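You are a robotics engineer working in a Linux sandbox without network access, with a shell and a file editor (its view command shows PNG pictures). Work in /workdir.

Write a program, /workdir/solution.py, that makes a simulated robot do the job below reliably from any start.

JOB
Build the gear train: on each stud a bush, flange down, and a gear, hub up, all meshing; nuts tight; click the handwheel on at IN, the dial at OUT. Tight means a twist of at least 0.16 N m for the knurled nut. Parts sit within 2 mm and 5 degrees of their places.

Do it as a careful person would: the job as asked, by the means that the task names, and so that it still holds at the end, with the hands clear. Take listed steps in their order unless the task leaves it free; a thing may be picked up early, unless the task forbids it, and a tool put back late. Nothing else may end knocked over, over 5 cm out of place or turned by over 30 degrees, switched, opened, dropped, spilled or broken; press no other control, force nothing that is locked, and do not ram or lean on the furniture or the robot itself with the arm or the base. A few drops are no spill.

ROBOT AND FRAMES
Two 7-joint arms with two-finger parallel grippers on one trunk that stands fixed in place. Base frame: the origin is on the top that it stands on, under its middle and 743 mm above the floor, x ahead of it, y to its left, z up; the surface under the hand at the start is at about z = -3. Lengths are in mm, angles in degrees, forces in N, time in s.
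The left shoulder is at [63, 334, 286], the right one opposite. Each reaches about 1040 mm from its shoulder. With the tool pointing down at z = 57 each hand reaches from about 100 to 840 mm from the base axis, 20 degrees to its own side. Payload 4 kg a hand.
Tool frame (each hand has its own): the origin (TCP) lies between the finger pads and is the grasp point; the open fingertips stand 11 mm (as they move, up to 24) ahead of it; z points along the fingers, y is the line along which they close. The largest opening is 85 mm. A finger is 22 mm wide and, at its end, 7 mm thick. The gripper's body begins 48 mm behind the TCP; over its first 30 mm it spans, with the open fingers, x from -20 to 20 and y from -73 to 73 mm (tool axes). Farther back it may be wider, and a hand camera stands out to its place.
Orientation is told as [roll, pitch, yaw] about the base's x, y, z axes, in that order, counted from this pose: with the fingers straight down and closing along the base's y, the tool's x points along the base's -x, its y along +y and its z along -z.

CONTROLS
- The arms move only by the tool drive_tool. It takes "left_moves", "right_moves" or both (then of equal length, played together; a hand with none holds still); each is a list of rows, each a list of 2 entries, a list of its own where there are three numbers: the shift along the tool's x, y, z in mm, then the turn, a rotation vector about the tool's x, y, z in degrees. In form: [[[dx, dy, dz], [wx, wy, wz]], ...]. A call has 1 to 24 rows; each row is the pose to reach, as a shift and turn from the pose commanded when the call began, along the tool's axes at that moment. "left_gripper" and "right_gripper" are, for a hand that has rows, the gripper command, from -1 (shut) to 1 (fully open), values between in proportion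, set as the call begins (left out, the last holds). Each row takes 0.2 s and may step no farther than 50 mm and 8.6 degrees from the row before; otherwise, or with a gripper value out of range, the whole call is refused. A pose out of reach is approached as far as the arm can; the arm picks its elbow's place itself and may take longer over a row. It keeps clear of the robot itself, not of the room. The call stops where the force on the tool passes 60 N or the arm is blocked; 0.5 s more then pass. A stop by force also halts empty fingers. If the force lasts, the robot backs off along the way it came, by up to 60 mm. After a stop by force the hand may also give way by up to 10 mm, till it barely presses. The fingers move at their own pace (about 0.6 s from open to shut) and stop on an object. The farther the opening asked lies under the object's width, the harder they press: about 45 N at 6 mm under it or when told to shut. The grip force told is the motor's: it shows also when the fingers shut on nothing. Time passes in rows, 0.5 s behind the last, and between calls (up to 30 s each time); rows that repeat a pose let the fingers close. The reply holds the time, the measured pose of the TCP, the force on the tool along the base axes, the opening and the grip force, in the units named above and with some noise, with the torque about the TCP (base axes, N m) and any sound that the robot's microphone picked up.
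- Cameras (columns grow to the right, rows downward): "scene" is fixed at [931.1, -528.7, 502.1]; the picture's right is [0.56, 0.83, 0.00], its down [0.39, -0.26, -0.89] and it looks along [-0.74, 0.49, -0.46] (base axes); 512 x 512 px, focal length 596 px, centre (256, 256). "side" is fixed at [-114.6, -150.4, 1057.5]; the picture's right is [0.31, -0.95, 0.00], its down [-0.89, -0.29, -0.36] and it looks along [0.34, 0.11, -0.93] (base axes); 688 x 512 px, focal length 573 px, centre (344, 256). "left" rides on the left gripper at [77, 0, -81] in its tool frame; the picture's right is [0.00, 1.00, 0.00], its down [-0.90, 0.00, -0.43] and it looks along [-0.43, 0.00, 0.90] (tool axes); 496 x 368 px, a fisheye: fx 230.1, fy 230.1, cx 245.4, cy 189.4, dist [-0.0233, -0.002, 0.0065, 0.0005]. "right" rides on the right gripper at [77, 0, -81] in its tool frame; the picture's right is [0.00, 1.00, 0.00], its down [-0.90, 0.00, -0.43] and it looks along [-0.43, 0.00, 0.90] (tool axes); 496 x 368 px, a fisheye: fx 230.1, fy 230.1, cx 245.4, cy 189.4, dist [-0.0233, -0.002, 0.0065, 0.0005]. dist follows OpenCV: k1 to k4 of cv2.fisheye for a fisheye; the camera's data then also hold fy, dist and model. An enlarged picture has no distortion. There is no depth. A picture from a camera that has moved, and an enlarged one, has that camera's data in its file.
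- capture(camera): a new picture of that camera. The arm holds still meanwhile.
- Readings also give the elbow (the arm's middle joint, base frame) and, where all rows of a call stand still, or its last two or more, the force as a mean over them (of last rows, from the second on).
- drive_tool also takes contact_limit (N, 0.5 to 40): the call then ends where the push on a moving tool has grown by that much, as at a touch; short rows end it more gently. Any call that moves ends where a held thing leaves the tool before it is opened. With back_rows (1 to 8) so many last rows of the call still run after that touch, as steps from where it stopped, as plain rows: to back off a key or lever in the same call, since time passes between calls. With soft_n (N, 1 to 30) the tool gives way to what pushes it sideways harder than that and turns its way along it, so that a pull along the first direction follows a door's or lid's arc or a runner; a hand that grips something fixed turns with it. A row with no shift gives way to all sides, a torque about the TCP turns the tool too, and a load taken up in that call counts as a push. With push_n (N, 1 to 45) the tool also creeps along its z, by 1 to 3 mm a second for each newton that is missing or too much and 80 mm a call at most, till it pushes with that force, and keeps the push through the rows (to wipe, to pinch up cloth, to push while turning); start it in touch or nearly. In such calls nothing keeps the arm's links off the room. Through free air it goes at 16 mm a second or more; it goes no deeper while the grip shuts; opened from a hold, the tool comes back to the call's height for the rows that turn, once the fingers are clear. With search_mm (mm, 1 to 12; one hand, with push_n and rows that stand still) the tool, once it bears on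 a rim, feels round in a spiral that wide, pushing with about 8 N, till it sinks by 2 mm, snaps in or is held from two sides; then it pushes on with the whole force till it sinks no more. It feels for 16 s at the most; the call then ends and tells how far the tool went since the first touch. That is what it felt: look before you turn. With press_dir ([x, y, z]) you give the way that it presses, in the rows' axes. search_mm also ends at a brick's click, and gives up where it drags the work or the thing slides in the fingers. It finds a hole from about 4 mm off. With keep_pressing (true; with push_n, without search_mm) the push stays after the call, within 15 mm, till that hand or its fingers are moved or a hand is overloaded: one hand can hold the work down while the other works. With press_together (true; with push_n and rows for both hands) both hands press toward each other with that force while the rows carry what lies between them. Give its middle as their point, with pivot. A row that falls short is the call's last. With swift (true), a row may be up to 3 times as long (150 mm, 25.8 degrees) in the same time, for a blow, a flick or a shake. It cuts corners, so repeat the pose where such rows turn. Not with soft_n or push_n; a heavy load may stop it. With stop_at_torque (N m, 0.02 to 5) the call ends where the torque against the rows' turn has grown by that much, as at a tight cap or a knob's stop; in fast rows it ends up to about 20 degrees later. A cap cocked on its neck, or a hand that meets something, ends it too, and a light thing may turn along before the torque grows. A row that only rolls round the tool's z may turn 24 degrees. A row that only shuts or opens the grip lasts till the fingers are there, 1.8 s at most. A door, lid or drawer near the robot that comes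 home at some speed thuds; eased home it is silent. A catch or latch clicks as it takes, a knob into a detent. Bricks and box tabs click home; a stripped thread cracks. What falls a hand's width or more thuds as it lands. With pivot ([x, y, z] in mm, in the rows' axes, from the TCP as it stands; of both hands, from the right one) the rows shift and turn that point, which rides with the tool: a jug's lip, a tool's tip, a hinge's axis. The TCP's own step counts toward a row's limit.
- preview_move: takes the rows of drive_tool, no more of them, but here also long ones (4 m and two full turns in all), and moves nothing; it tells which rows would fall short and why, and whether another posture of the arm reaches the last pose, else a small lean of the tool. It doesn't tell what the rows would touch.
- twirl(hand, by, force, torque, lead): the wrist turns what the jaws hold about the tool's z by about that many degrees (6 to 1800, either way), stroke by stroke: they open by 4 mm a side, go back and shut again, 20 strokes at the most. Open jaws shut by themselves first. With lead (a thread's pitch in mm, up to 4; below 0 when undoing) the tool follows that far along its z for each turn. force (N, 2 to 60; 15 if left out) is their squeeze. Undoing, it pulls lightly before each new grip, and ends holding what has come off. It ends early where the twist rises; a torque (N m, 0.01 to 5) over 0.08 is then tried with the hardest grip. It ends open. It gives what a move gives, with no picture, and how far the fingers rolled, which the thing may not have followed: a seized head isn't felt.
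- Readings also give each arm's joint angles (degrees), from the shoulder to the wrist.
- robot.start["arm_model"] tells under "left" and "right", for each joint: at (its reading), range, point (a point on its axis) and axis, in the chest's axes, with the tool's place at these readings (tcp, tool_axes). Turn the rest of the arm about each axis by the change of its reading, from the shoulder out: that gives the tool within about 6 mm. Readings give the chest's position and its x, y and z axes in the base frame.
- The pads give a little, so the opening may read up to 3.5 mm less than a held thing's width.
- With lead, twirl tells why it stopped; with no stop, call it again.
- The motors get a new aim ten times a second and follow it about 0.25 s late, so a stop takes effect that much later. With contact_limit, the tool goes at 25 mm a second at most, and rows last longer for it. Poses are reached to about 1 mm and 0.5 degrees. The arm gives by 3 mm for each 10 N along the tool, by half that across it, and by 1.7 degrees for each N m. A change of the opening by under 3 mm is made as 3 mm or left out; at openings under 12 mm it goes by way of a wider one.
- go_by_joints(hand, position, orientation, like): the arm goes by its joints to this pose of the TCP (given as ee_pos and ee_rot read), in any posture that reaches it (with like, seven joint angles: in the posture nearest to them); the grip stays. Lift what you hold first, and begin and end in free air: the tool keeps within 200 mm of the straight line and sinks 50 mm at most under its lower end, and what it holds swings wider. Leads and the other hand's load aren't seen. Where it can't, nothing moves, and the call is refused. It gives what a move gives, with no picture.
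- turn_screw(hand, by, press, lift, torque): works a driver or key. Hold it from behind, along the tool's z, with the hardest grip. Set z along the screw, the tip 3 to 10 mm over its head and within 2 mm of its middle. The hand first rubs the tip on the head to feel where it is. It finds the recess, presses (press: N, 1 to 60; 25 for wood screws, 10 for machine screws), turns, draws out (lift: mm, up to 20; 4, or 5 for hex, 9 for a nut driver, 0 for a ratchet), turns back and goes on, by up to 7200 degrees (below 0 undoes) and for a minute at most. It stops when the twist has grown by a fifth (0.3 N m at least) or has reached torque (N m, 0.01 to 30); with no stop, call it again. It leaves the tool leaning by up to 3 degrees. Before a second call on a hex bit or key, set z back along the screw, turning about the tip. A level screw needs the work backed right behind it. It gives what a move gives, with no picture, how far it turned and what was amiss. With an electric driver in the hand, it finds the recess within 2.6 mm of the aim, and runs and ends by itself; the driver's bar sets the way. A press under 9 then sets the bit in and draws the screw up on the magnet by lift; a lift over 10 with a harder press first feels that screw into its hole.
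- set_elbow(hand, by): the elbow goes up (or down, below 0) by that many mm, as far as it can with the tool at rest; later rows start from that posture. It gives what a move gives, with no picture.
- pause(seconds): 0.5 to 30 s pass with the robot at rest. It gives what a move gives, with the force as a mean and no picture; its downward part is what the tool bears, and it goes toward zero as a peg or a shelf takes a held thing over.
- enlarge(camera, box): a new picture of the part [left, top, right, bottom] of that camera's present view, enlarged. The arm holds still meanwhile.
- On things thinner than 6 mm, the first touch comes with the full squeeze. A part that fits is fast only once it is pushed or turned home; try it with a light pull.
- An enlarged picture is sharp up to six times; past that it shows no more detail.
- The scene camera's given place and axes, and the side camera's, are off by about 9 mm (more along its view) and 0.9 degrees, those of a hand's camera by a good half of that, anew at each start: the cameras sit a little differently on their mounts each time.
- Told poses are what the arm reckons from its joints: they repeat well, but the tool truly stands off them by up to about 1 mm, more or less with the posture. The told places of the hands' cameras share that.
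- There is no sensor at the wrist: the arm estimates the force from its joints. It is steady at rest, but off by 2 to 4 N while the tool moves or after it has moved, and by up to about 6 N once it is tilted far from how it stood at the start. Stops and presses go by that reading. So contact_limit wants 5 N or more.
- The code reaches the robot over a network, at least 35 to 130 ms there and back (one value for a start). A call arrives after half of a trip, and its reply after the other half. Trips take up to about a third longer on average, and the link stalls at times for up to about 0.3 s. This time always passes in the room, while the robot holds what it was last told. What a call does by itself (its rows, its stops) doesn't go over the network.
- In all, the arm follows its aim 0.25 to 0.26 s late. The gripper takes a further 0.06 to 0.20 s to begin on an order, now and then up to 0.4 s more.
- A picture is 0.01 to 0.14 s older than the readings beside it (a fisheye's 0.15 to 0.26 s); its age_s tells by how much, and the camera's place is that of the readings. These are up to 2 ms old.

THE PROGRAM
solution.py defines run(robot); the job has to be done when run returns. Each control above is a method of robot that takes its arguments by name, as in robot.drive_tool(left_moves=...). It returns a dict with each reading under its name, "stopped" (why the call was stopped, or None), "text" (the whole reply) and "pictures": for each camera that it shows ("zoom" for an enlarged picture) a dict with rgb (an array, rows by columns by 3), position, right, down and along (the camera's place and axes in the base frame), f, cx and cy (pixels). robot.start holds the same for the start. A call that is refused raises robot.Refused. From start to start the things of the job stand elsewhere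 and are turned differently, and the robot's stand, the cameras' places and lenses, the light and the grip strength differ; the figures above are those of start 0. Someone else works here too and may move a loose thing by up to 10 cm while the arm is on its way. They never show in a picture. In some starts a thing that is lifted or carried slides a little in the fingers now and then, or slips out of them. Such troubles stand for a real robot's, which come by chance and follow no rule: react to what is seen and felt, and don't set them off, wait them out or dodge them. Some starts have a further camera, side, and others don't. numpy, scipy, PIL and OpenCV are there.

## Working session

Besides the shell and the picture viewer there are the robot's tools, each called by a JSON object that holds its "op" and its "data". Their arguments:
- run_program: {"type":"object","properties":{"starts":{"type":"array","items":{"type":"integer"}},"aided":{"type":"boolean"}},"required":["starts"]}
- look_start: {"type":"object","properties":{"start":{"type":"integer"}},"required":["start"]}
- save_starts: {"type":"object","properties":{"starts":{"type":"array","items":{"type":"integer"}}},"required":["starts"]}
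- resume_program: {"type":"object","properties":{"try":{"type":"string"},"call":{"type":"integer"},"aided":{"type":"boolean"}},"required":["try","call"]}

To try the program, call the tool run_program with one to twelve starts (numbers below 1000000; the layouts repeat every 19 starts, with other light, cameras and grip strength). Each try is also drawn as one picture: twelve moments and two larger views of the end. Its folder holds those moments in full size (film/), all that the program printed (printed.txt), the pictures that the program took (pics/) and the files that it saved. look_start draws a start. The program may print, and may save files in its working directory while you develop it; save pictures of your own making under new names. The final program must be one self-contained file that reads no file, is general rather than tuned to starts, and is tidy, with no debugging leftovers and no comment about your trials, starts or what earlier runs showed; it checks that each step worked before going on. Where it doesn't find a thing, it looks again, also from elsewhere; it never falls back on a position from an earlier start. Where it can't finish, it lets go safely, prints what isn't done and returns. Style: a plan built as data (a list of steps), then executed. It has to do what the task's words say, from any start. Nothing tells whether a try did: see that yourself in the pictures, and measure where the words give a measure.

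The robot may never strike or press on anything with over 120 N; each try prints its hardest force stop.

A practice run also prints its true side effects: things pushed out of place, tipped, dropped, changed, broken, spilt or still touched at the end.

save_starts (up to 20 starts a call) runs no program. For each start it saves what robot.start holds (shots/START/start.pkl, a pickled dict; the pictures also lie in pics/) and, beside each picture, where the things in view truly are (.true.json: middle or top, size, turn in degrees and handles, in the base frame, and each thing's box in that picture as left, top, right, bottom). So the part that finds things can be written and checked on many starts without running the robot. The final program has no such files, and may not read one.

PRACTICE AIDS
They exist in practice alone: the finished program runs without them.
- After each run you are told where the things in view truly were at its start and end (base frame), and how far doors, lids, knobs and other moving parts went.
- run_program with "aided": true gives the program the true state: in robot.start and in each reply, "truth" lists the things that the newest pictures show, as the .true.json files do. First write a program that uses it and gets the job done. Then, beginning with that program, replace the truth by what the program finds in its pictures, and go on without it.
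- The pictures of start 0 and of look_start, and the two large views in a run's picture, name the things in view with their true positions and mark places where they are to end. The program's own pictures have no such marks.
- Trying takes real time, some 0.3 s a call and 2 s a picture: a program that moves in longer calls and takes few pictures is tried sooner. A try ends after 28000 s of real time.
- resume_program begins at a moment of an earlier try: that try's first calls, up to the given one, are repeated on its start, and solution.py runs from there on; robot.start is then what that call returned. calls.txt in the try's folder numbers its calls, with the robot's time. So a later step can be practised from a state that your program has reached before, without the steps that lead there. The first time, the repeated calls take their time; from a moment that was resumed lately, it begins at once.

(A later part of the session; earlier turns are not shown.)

{"op": "run_program", "data": {"starts": [219,100,205,110,209,222,217,106], "aided": true}}

```text
start 219: the program ran to its end; ended at 186 s after 141 calls; force stops 0; side effects: none; picture: runs/041_start219/film.png
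truly, at the start (base frame, mm): gear bush middle [541.0, 364.0, 4.0], turned 74.0 degrees; smallest train gear middle [244.0, -157.0, 2.0], turned -9.0 degrees; gear bush middle [558.0, 118.0, 4.0], turned 56.0 degrees; large train gear middle [62.0, -179.0, 2.0], turned -88.0 degrees; gear bush middle [544.0, 302.0, 4.0], turned -119.0 degrees; small train gear middle [367.0, 417.0, 2.0], turned 176.0 degrees; gear bush middle [135.0, 95.0, 4.0], turned 48.0 degrees; largest train gear middle [634.0, 523.0, 2.0], turned 4.0 degrees; gear bush middle [495.0, 146.0, 4.0], turned 23.0 degrees; medium train gear middle [222.0, 252.0, 2.0], turned -32.0 degrees; knurled nut middle [405.0, -76.0, 0.0], turned -168.0 degrees; knurled nut middle [387.0, -122.0, 0.0], turned -10.0 degrees; knurled nut middle [204.0, 185.0, 0.0], turned 115.0 degrees; handwheel middle [621.0, 82.0, 13.0], turned 29.0 degrees; dial middle [293.0, -111.0, 2.0], turned 41.0 degrees
truly, at the end (base frame, mm): gear bush middle [541.0, 364.0, 4.0], turned 74.0 degrees; smallest train gear middle [244.0, -157.0, 2.0], turned -9.0 degrees; gear bush middle [558.0, 118.0, 4.0], turned 56.0 degrees; large train gear middle [62.0, -179.0, 2.0], turned -88.0 degrees; gear bush middle [544.0, 302.0, 4.0], turned -119.0 degrees; small train gear middle [367.0, 417.0, 2.0], turned 176.0 degrees; gear bush middle [135.0, 95.0, 4.0], turned 48.0 degrees; largest train gear middle [634.0, 523.0, 2.0], turned 4.0 degrees; gear bush middle [495.0, 146.0, 4.0], turned 23.0 degrees; medium train gear middle [222.0, 252.0, 2.0], turned -32.0 degrees; knurled nut middle [405.0, -76.0, 0.0], turned -168.0 degrees; knurled nut middle [387.0, -122.0, 0.0], turned -10.0 degrees; knurled nut middle [204.0, 185.0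, 0.0], turned 115.0 degrees; handwheel middle [621.0, 82.0, 13.0], turned 29.0 degrees; dial middle [293.0, -111.0, 2.0], turned 41.0 degrees
The gear train is built.

start 100: the program ran to its end; ended at 157 s after 138 calls; force stops 0; side effects: none; picture: runs/041_start100/film.png
truly, at the start (base frame, mm): gear bush middle [378.0, 593.0, 5.0], turned -12.0 degrees; smallest train gear middle [104.0, 96.0, 4.0], turned 112.0 degrees; gear bush middle [465.0, 354.0, 5.0], turned 32.0 degrees; large train gear middle [97.0, -127.0, 4.0], turned -48.0 degrees; gear bush middle [508.0, 432.0, 5.0], turned 143.0 degrees; small train gear middle [193.0, 500.0, 4.0], turned 133.0 degrees; gear bush middle [17.0, 91.0, 5.0], turned 45.0 degrees; largest train gear middle [201.0, 400.0, 4.0], turned 106.0 degrees; gear bush middle [405.0, -96.0, 5.0], turned 165.0 degrees; medium train gear middle [343.0, -121.0, 4.0], turned 12.0 degrees; knurled nut middle [355.0, 528.0, 1.0], turned 124.0 degrees; knurled nut middle [405.0, -39.0, 1.0], turned 94.0 degrees; knurled nut middle [469.0, 190.0, 1.0], turned 16.0 degrees; handwheel middle [394.0, 447.0, 15.0], turned -38.0 degrees; dial middle [152.0, -256.0, 3.0], turned 74.0 degrees; pen pot middle [563.0, 715.0, 42.0], turned -89.0 degrees
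truly, at the end (base frame, mm): gear bush middle [378.0, 593.0, 5.0], turned -12.0 degrees; smallest train gear middle [104.0, 96.0, 4.0], turned 112.0 degrees; gear bush middle [465.0, 354.0, 5.0], turned 32.0 degrees; large train gear middle [97.0, -127.0, 4.0], turned -48.0 degrees; gear bush middle [508.0, 432.0, 5.0], turned 143.0 degrees; small train gear middle [193.0, 500.0, 4.0], turned 133.0 degrees; gear bush middle [17.0, 91.0, 5.0], turned 45.0 degrees; largest train gear middle [201.0, 400.0, 4.0], turned 106.0 degrees; gear bush middle [405.0, -96.0, 5.0], turned 165.0 degrees; medium train gear middle [343.0, -121.0, 4.0], turned 12.0 degrees; knurled nut middle [355.0, 528.0, 1.0], turned 124.0 degrees; knurled nut middle [405.0, -39.0, 1.0], turned 94.0 degrees; knurled nut middle [469.0, 190.0, 1.0], turned 16.0 degrees; handwheel middle [394.0, 447.0, 15.0], turned -38.0 degrees; dial middle [152.0, -256.0, 3.0], turned 74.0 degrees; pen pot middle [563.0, 715.0, 42.0], turned -89.0 degrees
The gear train is built.

start 205: the program ran to its end; ended at 172 s after 144 calls; force stops 0; side effects: none; picture: runs/041_start205/film.png
truly, at the start (base frame, mm): gear bush middle [498.0, 223.0, 5.0], turned 64.0 degrees; smallest train gear middle [188.0, -55.0, 4.0], turned -35.0 degrees; gear bush middle [603.0, 207.0, 5.0], turned -67.0 degrees; large train gear middle [198.0, -168.0, 4.0], turned 81.0 degrees; gear bush middle [461.0, 285.0, 5.0], turned -31.0 degrees; small train gear middle [564.0, 431.0, 4.0], turned 0.0 degrees; gear bush middle [234.0, 73.0, 5.0], turned 144.0 degrees; largest train gear middle [321.0, 494.0, 4.0], turned 130.0 degrees; gear bush middle [261.0, -252.0, 5.0], turned 19.0 degrees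; medium train gear middle [453.0, -95.0, 4.0], turned 50.0 degrees; knurled nut middle [464.0, -27.0, 1.0], turned 140.0 degrees; knurled nut middle [243.0, 123.0, 1.0], turned -157.0 degrees; knurled nut middle [195.0, 160.0, 1.0], turned 57.0 degrees; handwheel middle [140.0, 257.0, 15.0], turned 140.0 degrees; dial middle [161.0, -249.0, 3.0], turned 77.0 degrees
truly, at the end (base frame, mm): gear bush middle [498.0, 223.0, 5.0], turned 64.0 degrees; smallest train gear middle [188.0, -55.0, 4.0], turned -35.0 degrees; gear bush middle [603.0, 207.0, 5.0], turned -67.0 degrees; large train gear middle [198.0, -168.0, 4.0], turned 81.0 degrees; gear bush middle [461.0, 285.0, 5.0], turned -31.0 degrees; small train gear middle [564.0, 431.0, 4.0], turned 0.0 degrees; gear bush middle [234.0, 73.0, 5.0], turned 144.0 degrees; largest train gear middle [321.0, 494.0, 4.0], turned 130.0 degrees; gear bush middle [261.0, -252.0, 5.0], turned 19.0 degrees; medium train gear middle [453.0, -95.0, 4.0], turned 50.0 degrees; knurled nut middle [464.0, -27.0, 1.0], turned 140.0 degrees; knurled nut middle [243.0, 123.0, 1.0], turned -157.0 degrees; knurled nut middle [195.0, 160.0, 1.0], turned 57.0 degrees; handwheel middle [140.0, 257.0, 15.0], turned 140.0 degrees; dial middle [161.0, -249.0, 3.0], turned 77.0 degrees
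The gear train is built.

start 110: the program ran to its end; ended at 160 s after 136 calls; force stops 0; side effects: none; picture: runs/041_start110/film.png
truly, at the start (base frame, mm): gear bush middle [498.0, 223.0, 3.0], turned 64.0 degrees; smallest train gear middle [188.0, -55.0, 1.0], turned -35.0 degrees; gear bush middle [603.0, 207.0, 3.0], turned -67.0 degrees; large train gear middle [198.0, -168.0, 1.0], turned 81.0 degrees; gear bush middle [461.0, 285.0, 3.0], turned -31.0 degrees; small train gear middle [564.0, 431.0, 1.0], turned 0.0 degrees; gear bush middle [234.0, 73.0, 3.0], turned 144.0 degrees; largest train gear middle [321.0, 494.0, 1.0], turned 130.0 degrees; gear bush middle [261.0, -252.0, 3.0], turned 19.0 degrees; medium train gear middle [453.0, -95.0, 1.0], turned 50.0 degrees; knurled nut middle [464.0, -27.0, -1.0], turned 140.0 degrees; knurled nut middle [243.0, 123.0, -1.0], turned -157.0 degrees; knurled nut middle [195.0, 160.0, -1.0], turned 57.0 degrees; handwheel middle [140.0, 257.0, 12.0], turned 140.0 degrees; dial middle [161.0, -249.0, 1.0], turned 77.0 degrees
truly, at the end (base frame, mm): gear bush middle [498.0, 223.0, 3.0], turned 64.0 degrees; smallest train gear middle [188.0, -55.0, 1.0], turned -35.0 degrees; gear bush middle [603.0, 207.0, 3.0], turned -67.0 degrees; large train gear middle [198.0, -168.0, 1.0], turned 81.0 degrees; gear bush middle [461.0, 285.0, 3.0], turned -31.0 degrees; small train gear middle [564.0, 431.0, 1.0], turned 0.0 degrees; gear bush middle [234.0, 73.0, 3.0], turned 144.0 degrees; largest train gear middle [321.0, 494.0, 1.0], turned 130.0 degrees; gear bush middle [261.0, -252.0, 3.0], turned 19.0 degrees; medium train gear middle [453.0, -95.0, 1.0], turned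 50.0 degrees; knurled nut middle [464.0, -27.0, -1.0], turned 140.0 degrees; knurled nut middle [243.0, 123.0, -1.0], turned -157.0 degrees; knurled nut middle [195.0, 160.0, -1.0], turned 57.0 degrees; handwheel middle [140.0, 257.0, 12.0], turned 140.0 degrees; dial middle [161.0, -249.0, 1.0], turned 77.0 degrees
The gear train is built.

start 209: the program ran to its end; ended at 187 s after 146 calls; force stops 0; side effects: none; picture: runs/041_start209/film.png
truly, at the start (base frame, mm): gear bush middle [152.0, 267.0, 3.0], turned 147.0 degrees; smallest train gear middle [453.0, 83.0, 1.0], turned 63.0 degrees; gear bush middle [223.0, 150.0, 3.0], turned 73.0 degrees; large train gear middle [211.0, -224.0, 1.0], turned -168.0 degrees; gear bush middle [390.0, -198.0, 3.0], turned -125.0 degrees; small train gear middle [301.0, 241.0, 1.0], turned -14.0 degrees; gear bush middle [490.0, -99.0, 3.0], turned -126.0 degrees; largest train gear middle [119.0, 156.0, 1.0], turned -126.0 degrees; gear bush middle [567.0, -91.0, 3.0], turned 100.0 degrees; medium train gear middle [466.0, -364.0, 1.0], turned -121.0 degrees; knurled nut middle [55.0, -73.0, -2.0], turned -68.0 degrees; knurled nut middle [464.0, -213.0, -2.0], turned 24.0 degrees; knurled nut middle [513.0, -287.0, -2.0], turned 156.0 degrees; handwheel middle [-101.0, 2.0, 12.0], turned 149.0 degrees; dial middle [421.0, 3.0, 0.0], turned 88.0 degrees
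truly, at the end (base frame, mm): gear bush middle [152.0, 267.0, 3.0], turned 147.0 degrees; smallest train gear middle [453.0, 83.0, 1.0], turned 63.0 degrees; gear bush middle [223.0, 150.0, 3.0], turned 73.0 degrees; large train gear middle [211.0, -224.0, 1.0], turned -168.0 degrees; gear bush middle [390.0, -198.0, 3.0], turned -125.0 degrees; small train gear middle [301.0, 241.0, 1.0], turned -14.0 degrees; gear bush middle [490.0, -99.0, 3.0], turned -126.0 degrees; largest train gear middle [119.0, 156.0, 1.0], turned -126.0 degrees; gear bush middle [567.0, -91.0, 3.0], turned 100.0 degrees; medium train gear middle [466.0, -364.0, 1.0], turned -121.0 degrees; knurled nut middle [55.0, -73.0, -2.0], turned -68.0 degrees; knurled nut middle [464.0, -213.0, -2.0], turned 24.0 degrees; knurled nut middle [513.0, -287.0, -2.0], turned 156.0 degrees; handwheel middle [-101.0, 2.0, 12.0], turned 149.0 degrees; dial middle [421.0, 3.0, 0.0], turned 88.0 degrees; pen pot middle [22.0, 550.0, 39.0], turned -38.0 degrees
The gear train is built.

start 222: the program ran to its end; ended at 206 s after 156 calls; force stops 0; side effects: none; picture: runs/041_start222/film.png
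truly, at the start (base frame, mm): gear bush middle [458.0, 228.0, 8.0], turned -97.0 degrees; smallest train gear middle [200.0, 63.0, 6.0], turned 79.0 degrees; gear bush middle [254.0, 324.0, 8.0], turned 165.0 degrees; large train gear middle [461.0, -100.0, 6.0], turned -155.0 degrees; gear bush middle [396.0, 531.0, 8.0], turned -73.0 degrees; small train gear middle [240.0, 171.0, 6.0], turned -65.0 degrees; gear bush middle [580.0, -164.0, 8.0], turned -78.0 degrees; largest train gear middle [372.0, 399.0, 6.0], turned 173.0 degrees; gear bush middle [287.0, -153.0, 8.0], turned -9.0 degrees; medium train gear middle [134.0, -135.0, 6.0], turned 134.0 degrees; knurled nut middle [335.0, 469.0, 3.0], turned -19.0 degrees; knurled nut middle [566.0, 155.0, 3.0], turned -132.0 degrees; knurled nut middle [275.0, -49.0, 3.0], turned -108.0 degrees; handwheel middle [587.0, 404.0, 17.0], turned 162.0 degrees; dial middle [516.0, 52.0, 5.0], turned 87.0 degrees; calculator middle [667.0, -366.0, 5.0], turned -98.0 degrees
truly, at the end (base frame, mm): gear bush middle [458.0, 228.0, 8.0], turned -97.0 degrees; smallest train gear middle [200.0, 63.0, 6.0], turned 79.0 degrees; gear bush middle [254.0, 324.0, 8.0], turned 165.0 degrees; large train gear middle [461.0, -100.0, 6.0], turned -155.0 degrees; gear bush middle [396.0, 531.0, 8.0], turned -73.0 degrees; small train gear middle [240.0, 171.0, 6.0], turned -65.0 degrees; gear bush middle [580.0, -164.0, 8.0], turned -78.0 degrees; largest train gear middle [372.0, 399.0, 6.0], turned 173.0 degrees; gear bush middle [287.0, -153.0, 8.0], turned -9.0 degrees; medium train gear middle [134.0, -135.0, 6.0], turned 134.0 degrees; knurled nut middle [335.0, 469.0, 3.0], turned -19.0 degrees; knurled nut middle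 [566.0, 155.0, 3.0], turned -132.0 degrees; knurled nut middle [275.0, -49.0, 3.0], turned -108.0 degrees; handwheel middle [587.0, 404.0, 17.0], turned 162.0 degrees; dial middle [516.0, 52.0, 5.0], turned 87.0 degrees
The gear train is built.

start 217: the program ran to its end; ended at 196 s after 148 calls; force stops 0; side effects: none; picture: runs/041_start217/film.png
truly, at the start (base frame, mm): gear bush middle [1.0, 164.0, 12.0], turned 176.0 degrees; smallest train gear middle [381.0, 198.0, 10.0], turned -72.0 degrees; gear bush middle [-183.0, -57.0, 12.0], turned 67.0 degrees; large train gear middle [459.0, -216.0, 10.0], turned -90.0 degrees; gear bush middle [273.0, -108.0, 12.0], turned 48.0 degrees; small train gear middle [-63.0, 267.0, 10.0], turned 157.0 degrees; gear bush middle [524.0, 50.0, 12.0], turned -167.0 degrees; largest train gear middle [18.0, -149.0, 10.0], turned -69.0 degrees; gear bush middle [443.0, 186.0, 12.0], turned -20.0 degrees; medium train gear middle [449.0, 65.0, 10.0], turned 92.0 degrees; knurled nut middle [116.0, 212.0, 7.0], turned 82.0 degrees; knurled nut middle [409.0, -98.0, 7.0], turned 60.0 degrees; knurled nut middle [396.0, -223.0, 7.0], turned 100.0 degrees; handwheel middle [208.0, 263.0, 21.0], turned -57.0 degrees; dial middle [261.0, 169.0, 9.0], turned 17.0 degrees
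truly, at the end (base frame, mm): gear bush middle [1.0, 164.0, 12.0], turned 176.0 degrees; smallest train gear middle [381.0, 198.0, 10.0], turned -72.0 degrees; gear bush middle [-183.0, -57.0, 12.0], turned 67.0 degrees; large train gear middle [459.0, -216.0, 10.0], turned -90.0 degrees; gear bush middle [273.0, -108.0, 12.0], turned 48.0 degrees; small train gear middle [-63.0, 267.0, 10.0], turned 157.0 degrees; gear bush middle [524.0, 50.0, 12.0], turned -167.0 degrees; largest train gear middle [18.0, -149.0, 10.0], turned -69.0 degrees; gear bush middle [443.0, 186.0, 12.0], turned -20.0 degrees; medium train gear middle [449.0, 65.0, 10.0], turned 92.0 degrees; knurled nut middle [116.0, 212.0, 7.0], turned 82.0 degrees; knurled nut middle [409.0, -98.0, 7.0], turned 60.0 degrees; knurled nut middle [396.0, -223.0, 7.0], turned 100.0 degrees; handwheel middle [208.0, 263.0, 21.0], turned -57.0 degrees; dial middle [261.0, 169.0, 9.0], turned 17.0 degrees
The gear train is built.

start 106: the program ran to its end; ended at 355 s after 280 calls; force stops 0; side effects: none; picture: runs/041_start106/film.png
truly, at the start (base frame, mm): gear bush middle [224.0, -59.0, 3.0], turned -66.0 degrees; smallest train gear middle [546.0, -139.0, 1.0], turned -15.0 degrees; gear bush middle [227.0, 184.0, 3.0], turned -107.0 degrees; large train gear middle [446.0, -190.0, 1.0], turned -127.0 degrees; gear bush middle [371.0, 120.0, 3.0], turned -35.0 degrees; small train gear middle [105.0, -16.0, 1.0], turned 109.0 degrees; gear bush middle [642.0, -208.0, 3.0], turned 97.0 degrees; largest train gear middle [43.0, -112.0, 1.0], turned 112.0 degrees; gear bush middle [395.0, -88.0, 3.0], turned 13.0 degrees; medium train gear middle [588.0, 292.0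, 1.0], turned -116.0 degrees; knurled nut middle [88.0, 81.0, -2.0], turned 170.0 degrees; knurled nut middle [518.0, 143.0, -2.0], turned 175.0 degrees; knurled nut middle [571.0, 99.0, -2.0], turned -146.0 degrees; handwheel middle [94.0, 180.0, 12.0], turned -85.0 degrees; dial middle [629.0, 107.0, 0.0], turned 166.0 degrees
truly, at the end (base frame, mm): gear bush middle [224.0, -59.0, 3.0], turned -66.0 degrees; smallest train gear middle [546.0, -139.0, 1.0], turned -15.0 degrees; gear bush middle [227.0, 184.0, 3.0], turned -107.0 degrees; large train gear middle [446.0, -190.0, 1.0], turned -127.0 degrees; gear bush middle [371.0, 120.0, 3.0], turned -35.0 degrees; small train gear middle [105.0, -16.0, 1.0], turned 109.0 degrees; gear bush middle [642.0, -208.0, 3.0], turned 97.0 degrees; largest train gear middle [43.0, -112.0, 1.0], turned 112.0 degrees; gear bush middle [395.0, -88.0, 3.0], turned 13.0 degrees; medium train gear middle [588.0, 292.0, 1.0], turned -116.0 degrees; knurled nut middle [88.0, 81.0, -2.0], turned 170.0 degrees; knurled nut middle [518.0, 143.0, -2.0], turned 175.0 degrees; knurled nut middle [571.0, 99.0, -2.0], turned -146.0 degrees; handwheel middle [94.0, 180.0, 12.0], turned -85.0 degrees; dial middle [629.0, 107.0, 0.0], turned 166.0 degrees; calculator middle [919.0, 305.0, 0.0], turned -11.0 degrees
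measure the studs with the right hand: the studs were not seen well enough
measure the studs with the right hand: the studs were not seen well enough
choose a gear for each stud: no order of the gears fits the studs
Not done: choose a gear for each stud
```

```bash
cd /workdir && cp final_v2.py solution.py; for d in runs/041_*; do echo "== $d"; grep -E "extra|TROUBLE|LEANT" $d/log.txt | cut -c1-150; grep stance $d/log.txt | awk '{printf "%s/%s ", $6,$4}'; echo; grep calibrated $d/log.txt | sed -E 's/\] \[[^]]{70,}\]/]/' | cut -c1-200; done
```

```text
== runs/041_start100
[0 0s] extra [ 5.13  2.85  3.46 -0.58 -0.8  -0.83]
5/5 10/10 15/15 20/20 25/25 30/30 35/35 40/40 5/5 10/10 15/15 20/20 25/25 30/30 35/35 40/40 
[68 65s] calibrated [ 6.16 38.75 39.1 ] left [ -9.84  -2.95 -20.77   0.53   0.83   0.32] [44.75 48.98 52.93 56.77] 40 40 None
[138 156s] calibrated [ 4.79 36.39 36.98] right [-9.7  -7.91  4.42  0.53  0.68  0.47] [44.32 48.39 52.44 56.35] 40 40 [0.78 1.48 0.86]
== runs/041_start106
[0 0s] extra [10.56  1.67 -1.54  0.41  0.52  0.47]
[140 160s] TROUBLE measure the studs with the right hand the studs were not seen well enough
[212 262s] TROUBLE measure the studs with the right hand the studs were not seen well enough
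[280 354s] TROUBLE choose a gear for each stud no order of the gears fits the studs
5/5 10/10 15/15 20/20 25/25 30/30 35/35 40/40 4/5 8/10 9/15 9/20 10/25 12/30 11/35 13/40 5/5 9/10 10/15 10/20 11/25 8/30 10/35 10/40 3/5 7/10 11/15 16/20 21/25 26/30 31/35 36/40 
[68 71s] calibrated [ 5.12 38.33 38.56] left [-10.47   1.14   4.92  -0.67  -0.69  -0.13] [44.25 48.38 52.39 56.33] 40 40 None
[140 160s] calibrated [0.37 4.19 4.5 ] right [-8.35 -7.12  3.33 -0.11  1.05 -3.39] [43.29 47.41 51.77 56.15] 40 15 [16.03  9.84 14.12]
[212 262s] calibrated [0.37 5.62 5.86] right [ 0.87  5.11 44.48 -0.14 -0.2  -0.28] [37.27 40.19 43.15 42.22] 40 10 [33.15 12.77 19.31]
[280 354s] calibrated [ 5.03 33.87 34.6 ] right [-17.56  -5.73  16.99  -0.29  -0.54  -0.35] [82.31  0.01 52.39 56.19] 40 40 [40.49 24.4   0.39]
== runs/041_start110
[0 0s] extra [ 2.46 -3.62  7.03 -0.22  0.55  1.18]
5/5 10/10 15/15 20/20 25/25 30/30 35/35 40/40 5/5 10/10 15/15 20/20 25/25 30/30 34/34 39/39 
[70 67s] calibrated [ 5.14 35.63 36.42] left [ -0.43   5.88 -16.11  -0.18  -0.16  -0.9 ] [44.41 48.48 52.54 56.43] 40 40 None
[136 159s] calibrated [ 5.16 36.61 36.9 ] right [ -2.09   6.02 -25.46   0.51  -0.64  -1.08] [44.31 48.38 52.42 56.36] 39 39 [0.97 0.52 0.24]
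== runs/041_start205
[0 0s] extra [  1.47  -2.65 -19.37   0.51  -0.18   0.72]
5/5 10/10 15/15 20/20 25/25 29/29 34/34 39/39 5/5 10/10 15/15 20/20 25/25 30/30 35/35 40/40 
[68 67s] calibrated [ 6.   36.36 36.99] left [-7.08  5.72 33.51 -0.99 -0.35 -0.66] [44.37 48.43 52.42 56.37] 39 39 None
[144 171s] calibrated [ 6.2  37.55 38.15] right [-7.21 -0.42 22.19 -0.04  0.24 -0.53] [44.43 48.56 52.59 56.46] 40 40 [0.72 1.2  0.64]
== runs/041_start209
[0 0s] extra [-8.4  -5.68  9.88 -0.16  0.5   0.47]
5/5 10/10 15/15 20/20 25/25 30/30 35/35 40/40 5/5 10/10 15/15 19/19 24/24 28/28 33/33 38/38 
[82 102s] calibrated [ 5.14 38.16 38.27] left [12.09  7.96 -3.64 -0.17 -0.02 -0.31] [44.35 48.46 52.4  56.4 ] 40 40 None
[146 186s] calibrated [ 4.64 37.08 37.13] right [12.11  8.35  3.49 -0.35 -0.21 -0.34] [44.36 48.46 52.49 56.4 ] 38 38 [0.56 0.23 0.45]
== runs/041_start217
[0 0s] extra [ 4.7   4.3  -2.43  0.33  0.37  1.17]
5/5 10/10 15/15 20/20 25/25 30/30 34/34 39/39 5/5 10/10 15/15 20/20 25/25 30/30 34/34 39/39 
[68 70s] calibrated [ 5.09 34.2  34.75] left [-2.84 -3.23 -1.59 -0.48 -0.29 -1.03] [44.57 48.56 52.66 56.29] 39 39 None
[148 195s] calibrated [ 5.18 36.32 36.45] right [-2.97 -4.4   0.17 -0.06 -0.11 -1.95] [44.31 48.35 52.36 56.3 ] 39 39 [1.36 0.86 0.07]
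== runs/041_start219
[0 0s] extra [ 2.58 -7.98 -5.14  0.91 -0.35 -0.44]
5/5 10/10 15/15 20/20 25/25 30/30 35/35 40/40 4/5 9/10 12/15 17/20 22/25 27/30 32/35 37/40 
[74 105s] calibrated [ 6.17 37.62 38.08] left [-4.52  7.8  -3.68 -1.47  0.26  0.99] [44.37 48.37 52.41 56.33] 40 40 None
[141 186s] calibrated [ 4.98 36.37 37.34] right [ 2.45 10.31 20.58 -1.54  1.19  0.39] [44.34 48.41 52.47 56.38] 40 40 [0.38 0.33 0.53]
== runs/041_start222
[0 0s] extra [ 2.3   3.55 17.68 -0.33  0.89 -0.01]
5/5 10/10 15/15 20/20 25/25 30/30 35/35 40/40 5/5 10/10 15/15 20/20 25/25 30/30 35/35 40/40 
[72 71s] calibrated [ 6.01 38.27 38.73] left [-10.09  -3.67 -21.88   0.32  -0.91  -0.24] [44.39 48.49 52.49 56.34] 40 40 None
[156 205s] calibrated [ 4.94 36.14 36.79] right [ -2.03   2.99 -13.32   0.09  -0.89   0.08] [44.2  48.29 52.26 56.13] 40 40 [0.98 0.88 0.12]
```

```bash
cd /workdir && ls && wc -l src/*.py && cat src/h_see.py
```

```text
base0.py
boards.pkl
build.sh
d0.txt
d1.txt
d2.txt
devlib.py
dry.py
e1.py
e2.py
e3.py
ed.py
exp_head.py
exp_nut.py
exp_nut2.py
exp_nut3.py
final_v1.py
final_v2.py
lg.sh
lib_t.py
mkfinal.py
mont.py
mount4.npy
o1.txt
o2.txt
pics
plot_nut.py
res.py
runs
shots
show_truth.py
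sol_keep.py
solution.py
src
src_v1
src_v2
src_v3
src_v4
src_v5
src_v6
start0
t1.py
t10.py
t11.py
t12.py
t13.py
t14.py
t15.py
t2.py
t3.py
t4.py
t5.py
t6.py
t7.py
t8.py
t9.py
t_219.py
t_220.py
t_220b.py
t_along.py
t_bench.py
t_board.py
t_cal.py
t_cand.py
t_dry.py
t_gear.py
t_phase.py
t_prof.py
t_reach.py
t_rep2.py
t_rep3.py
t_rep4.py
t_rep5.py
t_replay.py
t_round.py
t_show.py
v
v15.py
zooms.py
    74 src/a2_parts.py
    89 src/a_head.py
   141 src/b_arm.py
   106 src/c_room.py
    59 src/d_view.py
    26 src/e_board.py
   205 src/f_fit.py
   336 src/g_cell.py
   355 src/h_see.py
   421 src/i_work.py
    50 src/j_plan.py
     1 src/x_cap.py
     3 src/x_click.py
     1 src/x_cut.py
    54 src/x_exp1.py
    15 src/x_exp2.py
    35 src/x_exp3.py
    11 src/x_exp4.py
    17 src/x_mount.py
    41 src/x_stress.py
    32 src/x_tumble.py
    68 src/y_dev.py
  2140 total
# ---------------------------------------------------------------- looking

def find_board(cell):
    """Finds the board, and with it the bench, in the pictures of all cameras."""
    grid, yaws = level_grid([350, 0, PLATE_HEIGHT - 5], 500, 5), np.arange(0.0, 360, 5)
    votes = 0
    for camera in cell.robot.start["pictures"]:
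        view = View(cell.robot.capture(camera=camera)["pictures"][camera])
        scores = board_scores(view, grid, view.shows(grid) & ~cell.hidden(view, grid), yaws).clip(0)
        weight = 0.1 if view.lens is None else 0.5
        votes = votes + ndimage.maximum_filter(scores, (1, 5, 5)) ** 2 + weight * scores ** 2
    best = peak(votes)
    if votes[best] < 0.9:
        for hand in cell.hands:
            hand.glide(hand.aim[0] + [-30, 0, 60], turn([0, 12, 0]) @ hand.aim[1])
        raise Trouble("the board is not in sight")
    cell.middle, cell.yaw = grid[best[1:]] - PLATE_HEIGHT * UP, yaws[best[0]]


def view_poses(hand, target, yaws, leans, distances):
    """Tool poses that put the target in the middle of the hand's picture."""
    axes = tool_axes(yaws, leans)
    return target - apply(axes, hand.eye[0] + distances[:, None] * hand.eye[1][:, 2]), axes


def variety(turns):
    """How much a set of tool orientations differs, in its three main directions."""
    offsets = np.vstack(turns - np.mean(turns, 0))
    return np.linalg.eigvalsh(offsets.T @ offsets)


def face_board(cell, hand, earlier, distance, aside):
    """Looks at the board: from above, then a little differently, so that the studs are not mixed up
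    while the camera's mount is unknown, then from where it differs most from the earlier looks."""
    yaws, leans, distances = combinations(np.arange(0, 360, 30), [0, 25, 50], [190, 240, 320])
    places, axes = view_poses(hand, cell.middle + 55 * UP + aside * heading(cell.yaw),
                              cell.yaw + yaws, leans, distances)
    costs = np.abs(distances - distance) / 2 + cell.whim(len(yaws))
    if not earlier:
        costs += 2 * np.abs(leans - 25) + 80 * np.abs(heading(yaws)[:, 0])
    elif len(earlier) == 1:
        costs += 6 * np.abs(np.linalg.norm(turn_vector(earlier[0].T @ axes), axis=1) - 45)
    else:
        costs -= [150 * np.log(variety(earlier + [one]) + 0.03) @ [1, 0.3, 0.3] for one in axes]
    row = cell.middle + 55 * UP + np.linspace(-100, 100, 9)[:, None] * heading(cell.yaw)
    ways = cell.ways(hand, places[:, None], axes, costs)
    for way in ways:
        lens = hand.outlook(way.places[0], way.axes[0])
        way.cost += 15 * cell.hidden(lens, row, hand, way.postures[0], 7).sum()
    return cell.enter(ways, "look at the board").axes[0]


def square_up(cell, view):
    """Corrects the board's place by a picture from above."""
    grid, yaws = level_grid(cell.middle + PLATE_HEIGHT * UP, 220, 2), cell.yaw + np.arange(-6, 6.5, 0.5)
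    scores = board_scores(view, grid, view.shows(grid), yaws)
    best = peak(scores)
    if scores[best] < 0.5:
        raise Trouble("the board does not show from above")
    cell.middle, cell.yaw = grid[best[1:]] - PLATE_HEIGHT * UP, yaws[best[0]]


def rough_studs(cell, view):
    """The studs' feet, from the brightest spots of steel on the plate."""
    grid = level_grid(cell.middle + (PLATE_HEIGHT + 30) * UP, 130, 1)
    rgb, local = view.colours(grid), cell.on_bench(grid)
    steel = np.log(rgb[..., 0] + rgb[..., 2] + 20)
    spots = ndimage.gaussian_filter(steel, 2) - ndimage.gaussian_filter(steel, 6)
    spots *= (np.abs(local[..., 0]) < 108) & (np.abs(local[..., 1] - 10) < 33)
    tops = []
    for _ in STUDS:
        tops.append(grid[peak(spots)])
        spots[apart(grid, tops[-1]) < 26] = 0
    return np.array(sorted(tops, key=lambda top: cell.on_bench(top)[0])) - 30 * UP


def sightings_in(looks, mount, feet, reach):
    """Yields the close-ups that show their stud within the reach, with its top's pixel and the scale."""
    for k, view in looks:
        foot, score = match(view.remount(mount), STUDS[k], feet[k], reach)
        if score > 0.42:
            top = refine(view, STUDS[k], foot)[0] + STUDS[k].height * UP
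            yield k, view, view.pixels(top), magnification(view, top)


def adjust(sightings, feet):
    """The camera mount and the stud feet that fit the sightings, and the sightings that agree."""
    def unpack(values):
        return np.c_[values[7:].reshape(-1, 2), np.full(len(feet), values[6])]

    def misses(values):
        tops = unpack(values) + [stud.height * UP for stud in STUDS]
        return np.reshape([(view.remount(values[:6]).pixels(tops[k]) - pixel) / scale
                           for k, view, pixel, scale in sightings], (-1, 2))

    values = start = np.r_[np.zeros(6), feet[0, 2], feet[:, :2].ravel()]
    spread = np.r_[4, 4, 7, [0.5] * 3, 6, [20] * 2 * len(feet)]
    for loss, scale in (("soft_l1", 2), ("cauchy", 6)):
        values = least_squares(lambda v: np.r_[misses(v).ravel() / 0.25, (v - start) / spread],
                               values, loss=loss, f_scale=scale).x
    good = np.linalg.norm(misses(values), axis=1) < 2.5
    return values[:6], unpack(values), list(itertools.compress(sightings, good))


def measure_studs(cell, side):
    """Sights the studs from several sides, which also tells how the camera sits on its mount."""
    hand, sides, looks, sightings = cell.hands[side], [], [], []
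    hand.mount, known = np.zeros(6), cell.other(hand).studs
    for stance in ((320, 0), (240, 0), (190, 0), (190, -70), (240, 70), (190, -70), (190, 70), (190, 0)):
        sides.append(face_board(cell, hand, sides, *stance))
        if len(sides) == 1:
            overview = hand.close_up(cell.middle + PLATE_HEIGHT * UP, 170)
            square_up(cell, overview)
            feet = rough_studs(cell, overview) if known is None else known
        tops, lens = feet + [stud.height * UP for stud in STUDS], hand.outlook(*hand.pose())
        shown = np.flatnonzero(lens.shows(tops, 20) & ~cell.hidden(lens, tops, margin=5))
        new = [(k, hand.close_up(tops[k], 30)) for k in shown]
        looks += new
        sightings += sightings_in(new, hand.mount, feet, 20)
        hand.mount, feet, _ = adjust(sightings, feet)
        note("stance", len(looks), len(sightings), len(_), hand.mount)
    for reach in (10, 4):
        hand.mount, feet, good = adjust(list(sightings_in(looks, hand.mount, feet, reach)), feet)
    note("calibrated", variety([view.axes for _, view, *_ in good]), hand.name, hand.mount, feet.ravel(), apart(feet[1:], feet[:-1]), len(looks), len(good), None if cell.other(hand).studs is None else np.abs(feet - cell.other(hand).studs).max(0))
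    if (np.bincount([k for k, *_ in good], minlength=len(STUDS)).min() < 3 or len(good) < 0.7 * len(looks)
            or variety([view.axes for _, view, *_ in good])[0] < 0.6):
        raise Trouble("the studs were not seen well enough")
    hand.studs, cell.middle[2] = feet, feet[0, 2] - PLATE_HEIGHT
    square_up(cell, overview.remount(hand.mount))


def choose_gears(cell):
    """Gears mesh where the studs stand apart by the sum of the pitch radii and a little play."""
    studs = np.mean([hand.studs for hand in cell.hands], 0)
    spans = apart(studs[1:], studs[:-1]) - 0.6

    def misfit(train):
        return np.abs([a.teeth + b.teeth for a, b in itertools.pairwise(train)] - spans).max()

    cell.train = min(itertools.permutations(GEARS), key=misfit)
    if misfit(cell.train) > 1.5:
        raise Trouble("no order of the gears fits the studs")


def open_bench(cell, points):
    """Which points lie over the bench top where a loose part can be."""
    local = np.abs(cell.on_bench(points))[..., :2]
    taken = (local < PLINTH_HALF + 7).all(-1) | (local < (170, 16)).all(-1)
    for solid in (TRUNK[0], *TRUNK[-2:]):
        taken |= solid.distance(points * [1, 1, 0]) < 8
    return (local < BENCH_HALF - 12).all(-1) & ~taken


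def blemishes(cell, view):
    """A grid over the bench, and how much each point stands out from the bare top (-1: unseen)."""
    grid = level_grid(np.r_[view.place[:2], cell.middle[2] + 10], 520, 2.5)
    seen = view.shows(grid, 8) & open_bench(cell, grid) & (unit(view.place - grid)[..., 2] > 0.62)
    seen[seen] = ~cell.hidden(view, grid[seen], margin=9)
    if not seen.any():
        return grid, np.full(seen.shape, -1.0)
    rgb = view.colours(grid)
    marks = np.dstack([np.log(rgb.sum(-1) + 30) / 0.3, tint(rgb, 0, 1) / 0.05, tint(rgb, 1, 2) / 0.06])
    coarse = np.where(seen[..., None], marks, np.nan)[::6, ::6]
    patches = np.lib.stride_tricks.sliding_window_view(
        np.pad(coarse, ((5, 5), (5, 5), (0, 0)), constant_values=np.nan), (11, 11), (0, 1))
    bare = np.ma.median(np.ma.masked_invalid(patches.reshape(coarse.shape + (-1,))), -1)
    bare = np.where(np.ma.getmaskarray(bare), np.median(marks[seen], 0), bare.data)
    odd = marks - cv2.resize(np.float32(bare), seen.shape)
    odd = np.minimum(np.linalg.norm(odd, axis=-1), 3) * seen
    return grid, np.where(seen, ndimage.gaussian_filter(odd, 2), -1)


def vantage(cell, spots, weights, height):
    """Takes a camera to where it looks down on the most of the spots; tells which those are."""
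    count, ways = 150, []
    for hand in cell.hands:
        targets = spots[cell.rng.choice(len(spots), count, p=weights / weights.sum())]
        targets = targets + cell.rng.normal(0, height / 6, (count, 3)) * [1, 1, 0]
        places, axes = view_poses(hand, targets, cell.rng.uniform(-180, 180, count),
                                  cell.rng.uniform(0, 35, count), cell.rng.uniform(0.8, 1.1, count) * height)
        ways += cell.ways(hand, places[:, None], axes, cell.rng.uniform(0, 60, count))

    def covered(hand, place, axes, q):
        lens = hand.outlook(place, axes)
        return (lens.shows(spots, 25) & (unit(lens.place - spots)[:, 2] > 0.7)
                & ~cell.hidden(lens, spots, hand, q, 14))

    for way in ways:
        share = weights[covered(way.hand, way.places[0], way.axes[0], way.postures[0])].sum() / weights.sum()
        way.cost = way.cost / 4 - 400 * share
    hand = cell.enter(ways, "look over the bench").hand
    return hand, covered(hand, *hand.pose(), None)


def overlook(cell, around, spread, height):
    """Yields hands that look over the bench, from one place after another, while parts are missing."""
    spots = level_grid(cell.middle + 10 * UP, 760, 20).reshape(-1, 3)
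    spots = spots[open_bench(cell, spots)]
    weights = 1 / (1 + (apart(spots, around) / spread) ** 6)
    for _ in range(14):
        if missing(cell):
            hand, covered = vantage(cell, spots, weights, height)
            weights[covered] *= 0.02
            yield hand


def missing(cell):
    shapes = list(KIT)
    for part in cell.parts + [hand.load for hand in cell.hands if hand.load]:
        if part.shape in shapes:
            shapes.remove(part.shape)
    return shapes


def toothing(view, shape, foot):
    """How strongly teeth show where this gear would have the far half of its rim."""
    angles = bearing(foot - view.place) + np.linspace(-90, 90, 6 * shape.teeth, endpoint=False)
    rim = np.log(view.colours(foot + 8.3 * UP + (shape.teeth - 1) * heading(angles)) + 25)
    rim -= ndimage.uniform_filter1d(rim, 12, axis=0)
    beat = np.exp(1j * shape.teeth * np.radians(angles))[:, None]
    return np.median(np.linalg.norm(ndimage.uniform_filter1d(rim * beat, 24, axis=0), axis=1))


def find_mark(view, shape, foot):
    """The direction of a gear's tooth or of the handwheel's knob."""
    if shape is HANDWHEEL:
        return unit(best_foot(view, KNOB, foot + KNOB_CIRCLE * heading(np.arange(360)), blur=0.6)[0] - foot)
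    if not shape.teeth:
        return np.zeros(3)
    angles = np.linspace(0, 360, 24 * shape.teeth, endpoint=False)
    tips = np.log(view.colours(foot + 9 * UP + (shape.teeth + 0.8) * heading(angles)) + 25)
    edges = np.linalg.norm(np.roll(tips, 1, 0) - np.roll(tips, -1, 0), axis=1)
    edges /= ndimage.uniform_filter1d(edges, 48, mode="wrap") + 0.03
    return heading(np.angle(edges @ np.exp(1j * shape.teeth * np.radians(angles)), deg=True) / shape.teeth)


def recognise(view, place, reach):
    """The shape that best fits a part standing near the place: its foot, score and share."""
    kinds = [BUSH, GEARS[0], NUT, HANDWHEEL, DIAL]
    fits = [match(view, shape, place, reach) for shape in kinds]
    shape, (foot, score) = max(zip(kinds, fits), key=lambda pair: pair[1][1])
    foot, _, share = refine(view, shape, foot)
    if shape.teeth:
        shape = max(GEARS, key=lambda gear: toothing(view, gear, foot))
    note("recognise", shape.name, foot, np.array([f[1] for f in fits]), share); keep("cand", view, place=place, foot=foot)
    return shape, foot, score, share


def odd_spots(cell, hand):
    """Yields the places where the hand's camera shows something unknown; forgets parts that are gone."""
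    grid, odd = blemishes(cell, hand.look())
    for part in list(cell.parts):
        there = odd[apart(grid, part.foot) < part.shape.radius + 16]
        if len(there) and 0 <= there.min() and there.max() < 0.6:
            cell.parts.remove(part)
    for _ in range(25):
        for part in cell.parts:
            odd[apart(grid, part.foot) < part.shape.radius + 16] = 0
        if odd.max() < 0.9:
            return
        place, known = grid[peak(odd)], len(cell.parts)
        yield place
        odd[apart(grid, place) < (14 if len(cell.parts) > known else 30)] = 0


def spot_parts(cell, hand):
    """Notes the upright parts that the hand's camera shows. Too many of a kind are all doubted."""
    for place in odd_spots(cell, hand):
        shape, foot, score, share = recognise(hand.close_up(place, 70), place - 10 * UP, 24)
        if (score > 0.5 and score + share > 1.05 and open_bench(cell, foot)
                and all(apart(foot, part.foot) > 15 for part in cell.parts)):
            cell.parts.append(Part(shape, foot))
    shapes = [part.shape for part in cell.parts]
    cell.parts = [part for part in cell.parts
                  if part.stud is not None or shapes.count(part.shape) <= KIT.count(part.shape)]


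def survey(cell, height=450):
    """Looks over the bench till the whole kit is accounted for."""
    for hand in overlook(cell, cell.middle, 350, height):
        spot_parts(cell, hand)


def walk_round(cell, place):
    """Close views of a place, from sides as far apart as the arms allow."""
    views, sights = [], [-0.9 * UP]
    yaws, leans, distances = combinations(np.arange(0, 360, 20), [-25, -10, 10, 25, 45, 60], [230, 320])
    for _ in range(4):
        ways = []
        for hand in cell.hands:
            places, axes = view_poses(hand, place, yaws, leans, distances)
            rays = place - axes @ hand.eye[1][:, 2] * np.arange(30, 300, 20)[:, None, None]
            room = np.min([solid.distance(rays) for solid in TRUNK + [cell.board()]], (0, 1))
            costs = (900 * np.max(axes @ hand.eye[1][:, 2] @ np.transpose(sights), 1)
                     + 50 * (12 - room).clip(0) + cell.rng.uniform(0, 40, len(yaws)))
            for way in cell.ways(hand, places[:, None], axes, costs):
                lens = hand.outlook(way.places[0], way.axes[0])
                way.cost += 600 * cell.hidden(lens, place, hand, way.postures[0], 8)
                ways.append(way)
        with contextlib.suppress(Trouble):
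            views.append(cell.enter(ways, "look from the side").hand.close_up(place, 80))
            sights.append(unit(place - views[-1].place))
    return views


def identify(cell, views, place, reach):
    """The missing part that fits the views best, lying in any way about a place; and its score."""
    place = np.r_[place[:2], cell.middle[2] + 32]
    things = [cell.bench_solid([0, 0, 0], np.r_[PLATE_HALF, PLATE_HEIGHT]),
              cell.bench_solid([0, 0, 0], np.r_[PLINTH_HALF, PLATE_HEIGHT] - [3, 3, 8]),
              Solid((0, 0, 20), (46, 46, 30), 46)]
    things += [Solid(hand.arm.shoulder, (44, 44, 400), 44) for hand in cell.hands]
    for part in cell.parts:
        shares_stud = part.stud is not None and cell.lost and cell.lost.stud == part.stud
        if apart(part.foot, place) < reach + 90 and not shares_stud:
            things += part.solids()

    def clearance(points):
        return np.min([points[..., 2] - cell.middle[2]] + [solid.distance(points) for solid in things], 0)

    score, middle, axis, shape = max((fit_anyhow(views, shape, place, reach, clearance) + (shape,)
                                      for shape in set(missing(cell))), key=itemgetter(0))
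    note("examine" if len(views) > 1 else "   spot", place, shape.name, score, middle, axis, true_at(middle)); [keep(f"round{k}", v, place=place, name=shape.name, middle=middle, axis=axis, parts=[_part(p) for p in cell.parts], bench=cell.middle[2]) for k, v in enumerate(views) if len(views) > 1]
    axis = np.rint(axis) if abs(axis[2]) > 0.98 else axis
    part = Part(shape, middle - shape.middle * axis, axis)
    for floor in cell.middle[2] + np.array([0, PLATE_HEIGHT]):
        if abs(part.bottom() - floor) < 3.5:
            part.foot[2] += floor - part.bottom()
    return part, score


def hunt(cell, lost, spread):
    """Looks for a part that went missing: where something of its colour shows on the bench, on
    the board, and beside the other parts."""
    suspects = [(40, cell.middle + x * heading(cell.yaw) + 35 * UP) for x in (-105, -35, 35, 105)]
    suspects += [(120, np.r_[part.foot[:2], cell.middle[2] + 12])
                 for part in cell.parts + [lost] if open_bench(cell, part.foot)]
    examined = []
    for hand in overlook(cell, lost.foot, spread, 330):
        for place in odd_spots(cell, hand):
            if all(apart(place, old) > 12 or cost > 100 for cost, old in suspects):
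                score = identify(cell, [hand.close_up(place, 80)], place, 0)[1]
                suspects.append((np.interp(score, [0, 0.5, 1], [500, 0, -100]), place))
        costs = [cost + 75 * apart(place, lost.foot) / spread
                 + 250 * sum(apart(place, old) < 45 for old in examined) for cost, place in suspects]
        examined.append(suspects[np.argmin(costs)][1])
        part, score = identify(cell, walk_round(cell, examined[-1]), examined[-1], 48)
        if 0.18 < score < 0.45 and apart(part.middle(), examined[-1]) > 25:
            part, score = identify(cell, walk_round(cell, part.middle()), part.middle(), 0)
        if score > 0.28 + apart(part.foot, lost.foot) / 5000:
            cell.parts.append(part)
            if part.shape is lost.shape:
                part.stud = lost.stud if part.upright() and apart(part.foot, lost.foot) < 4 else None
                return
```

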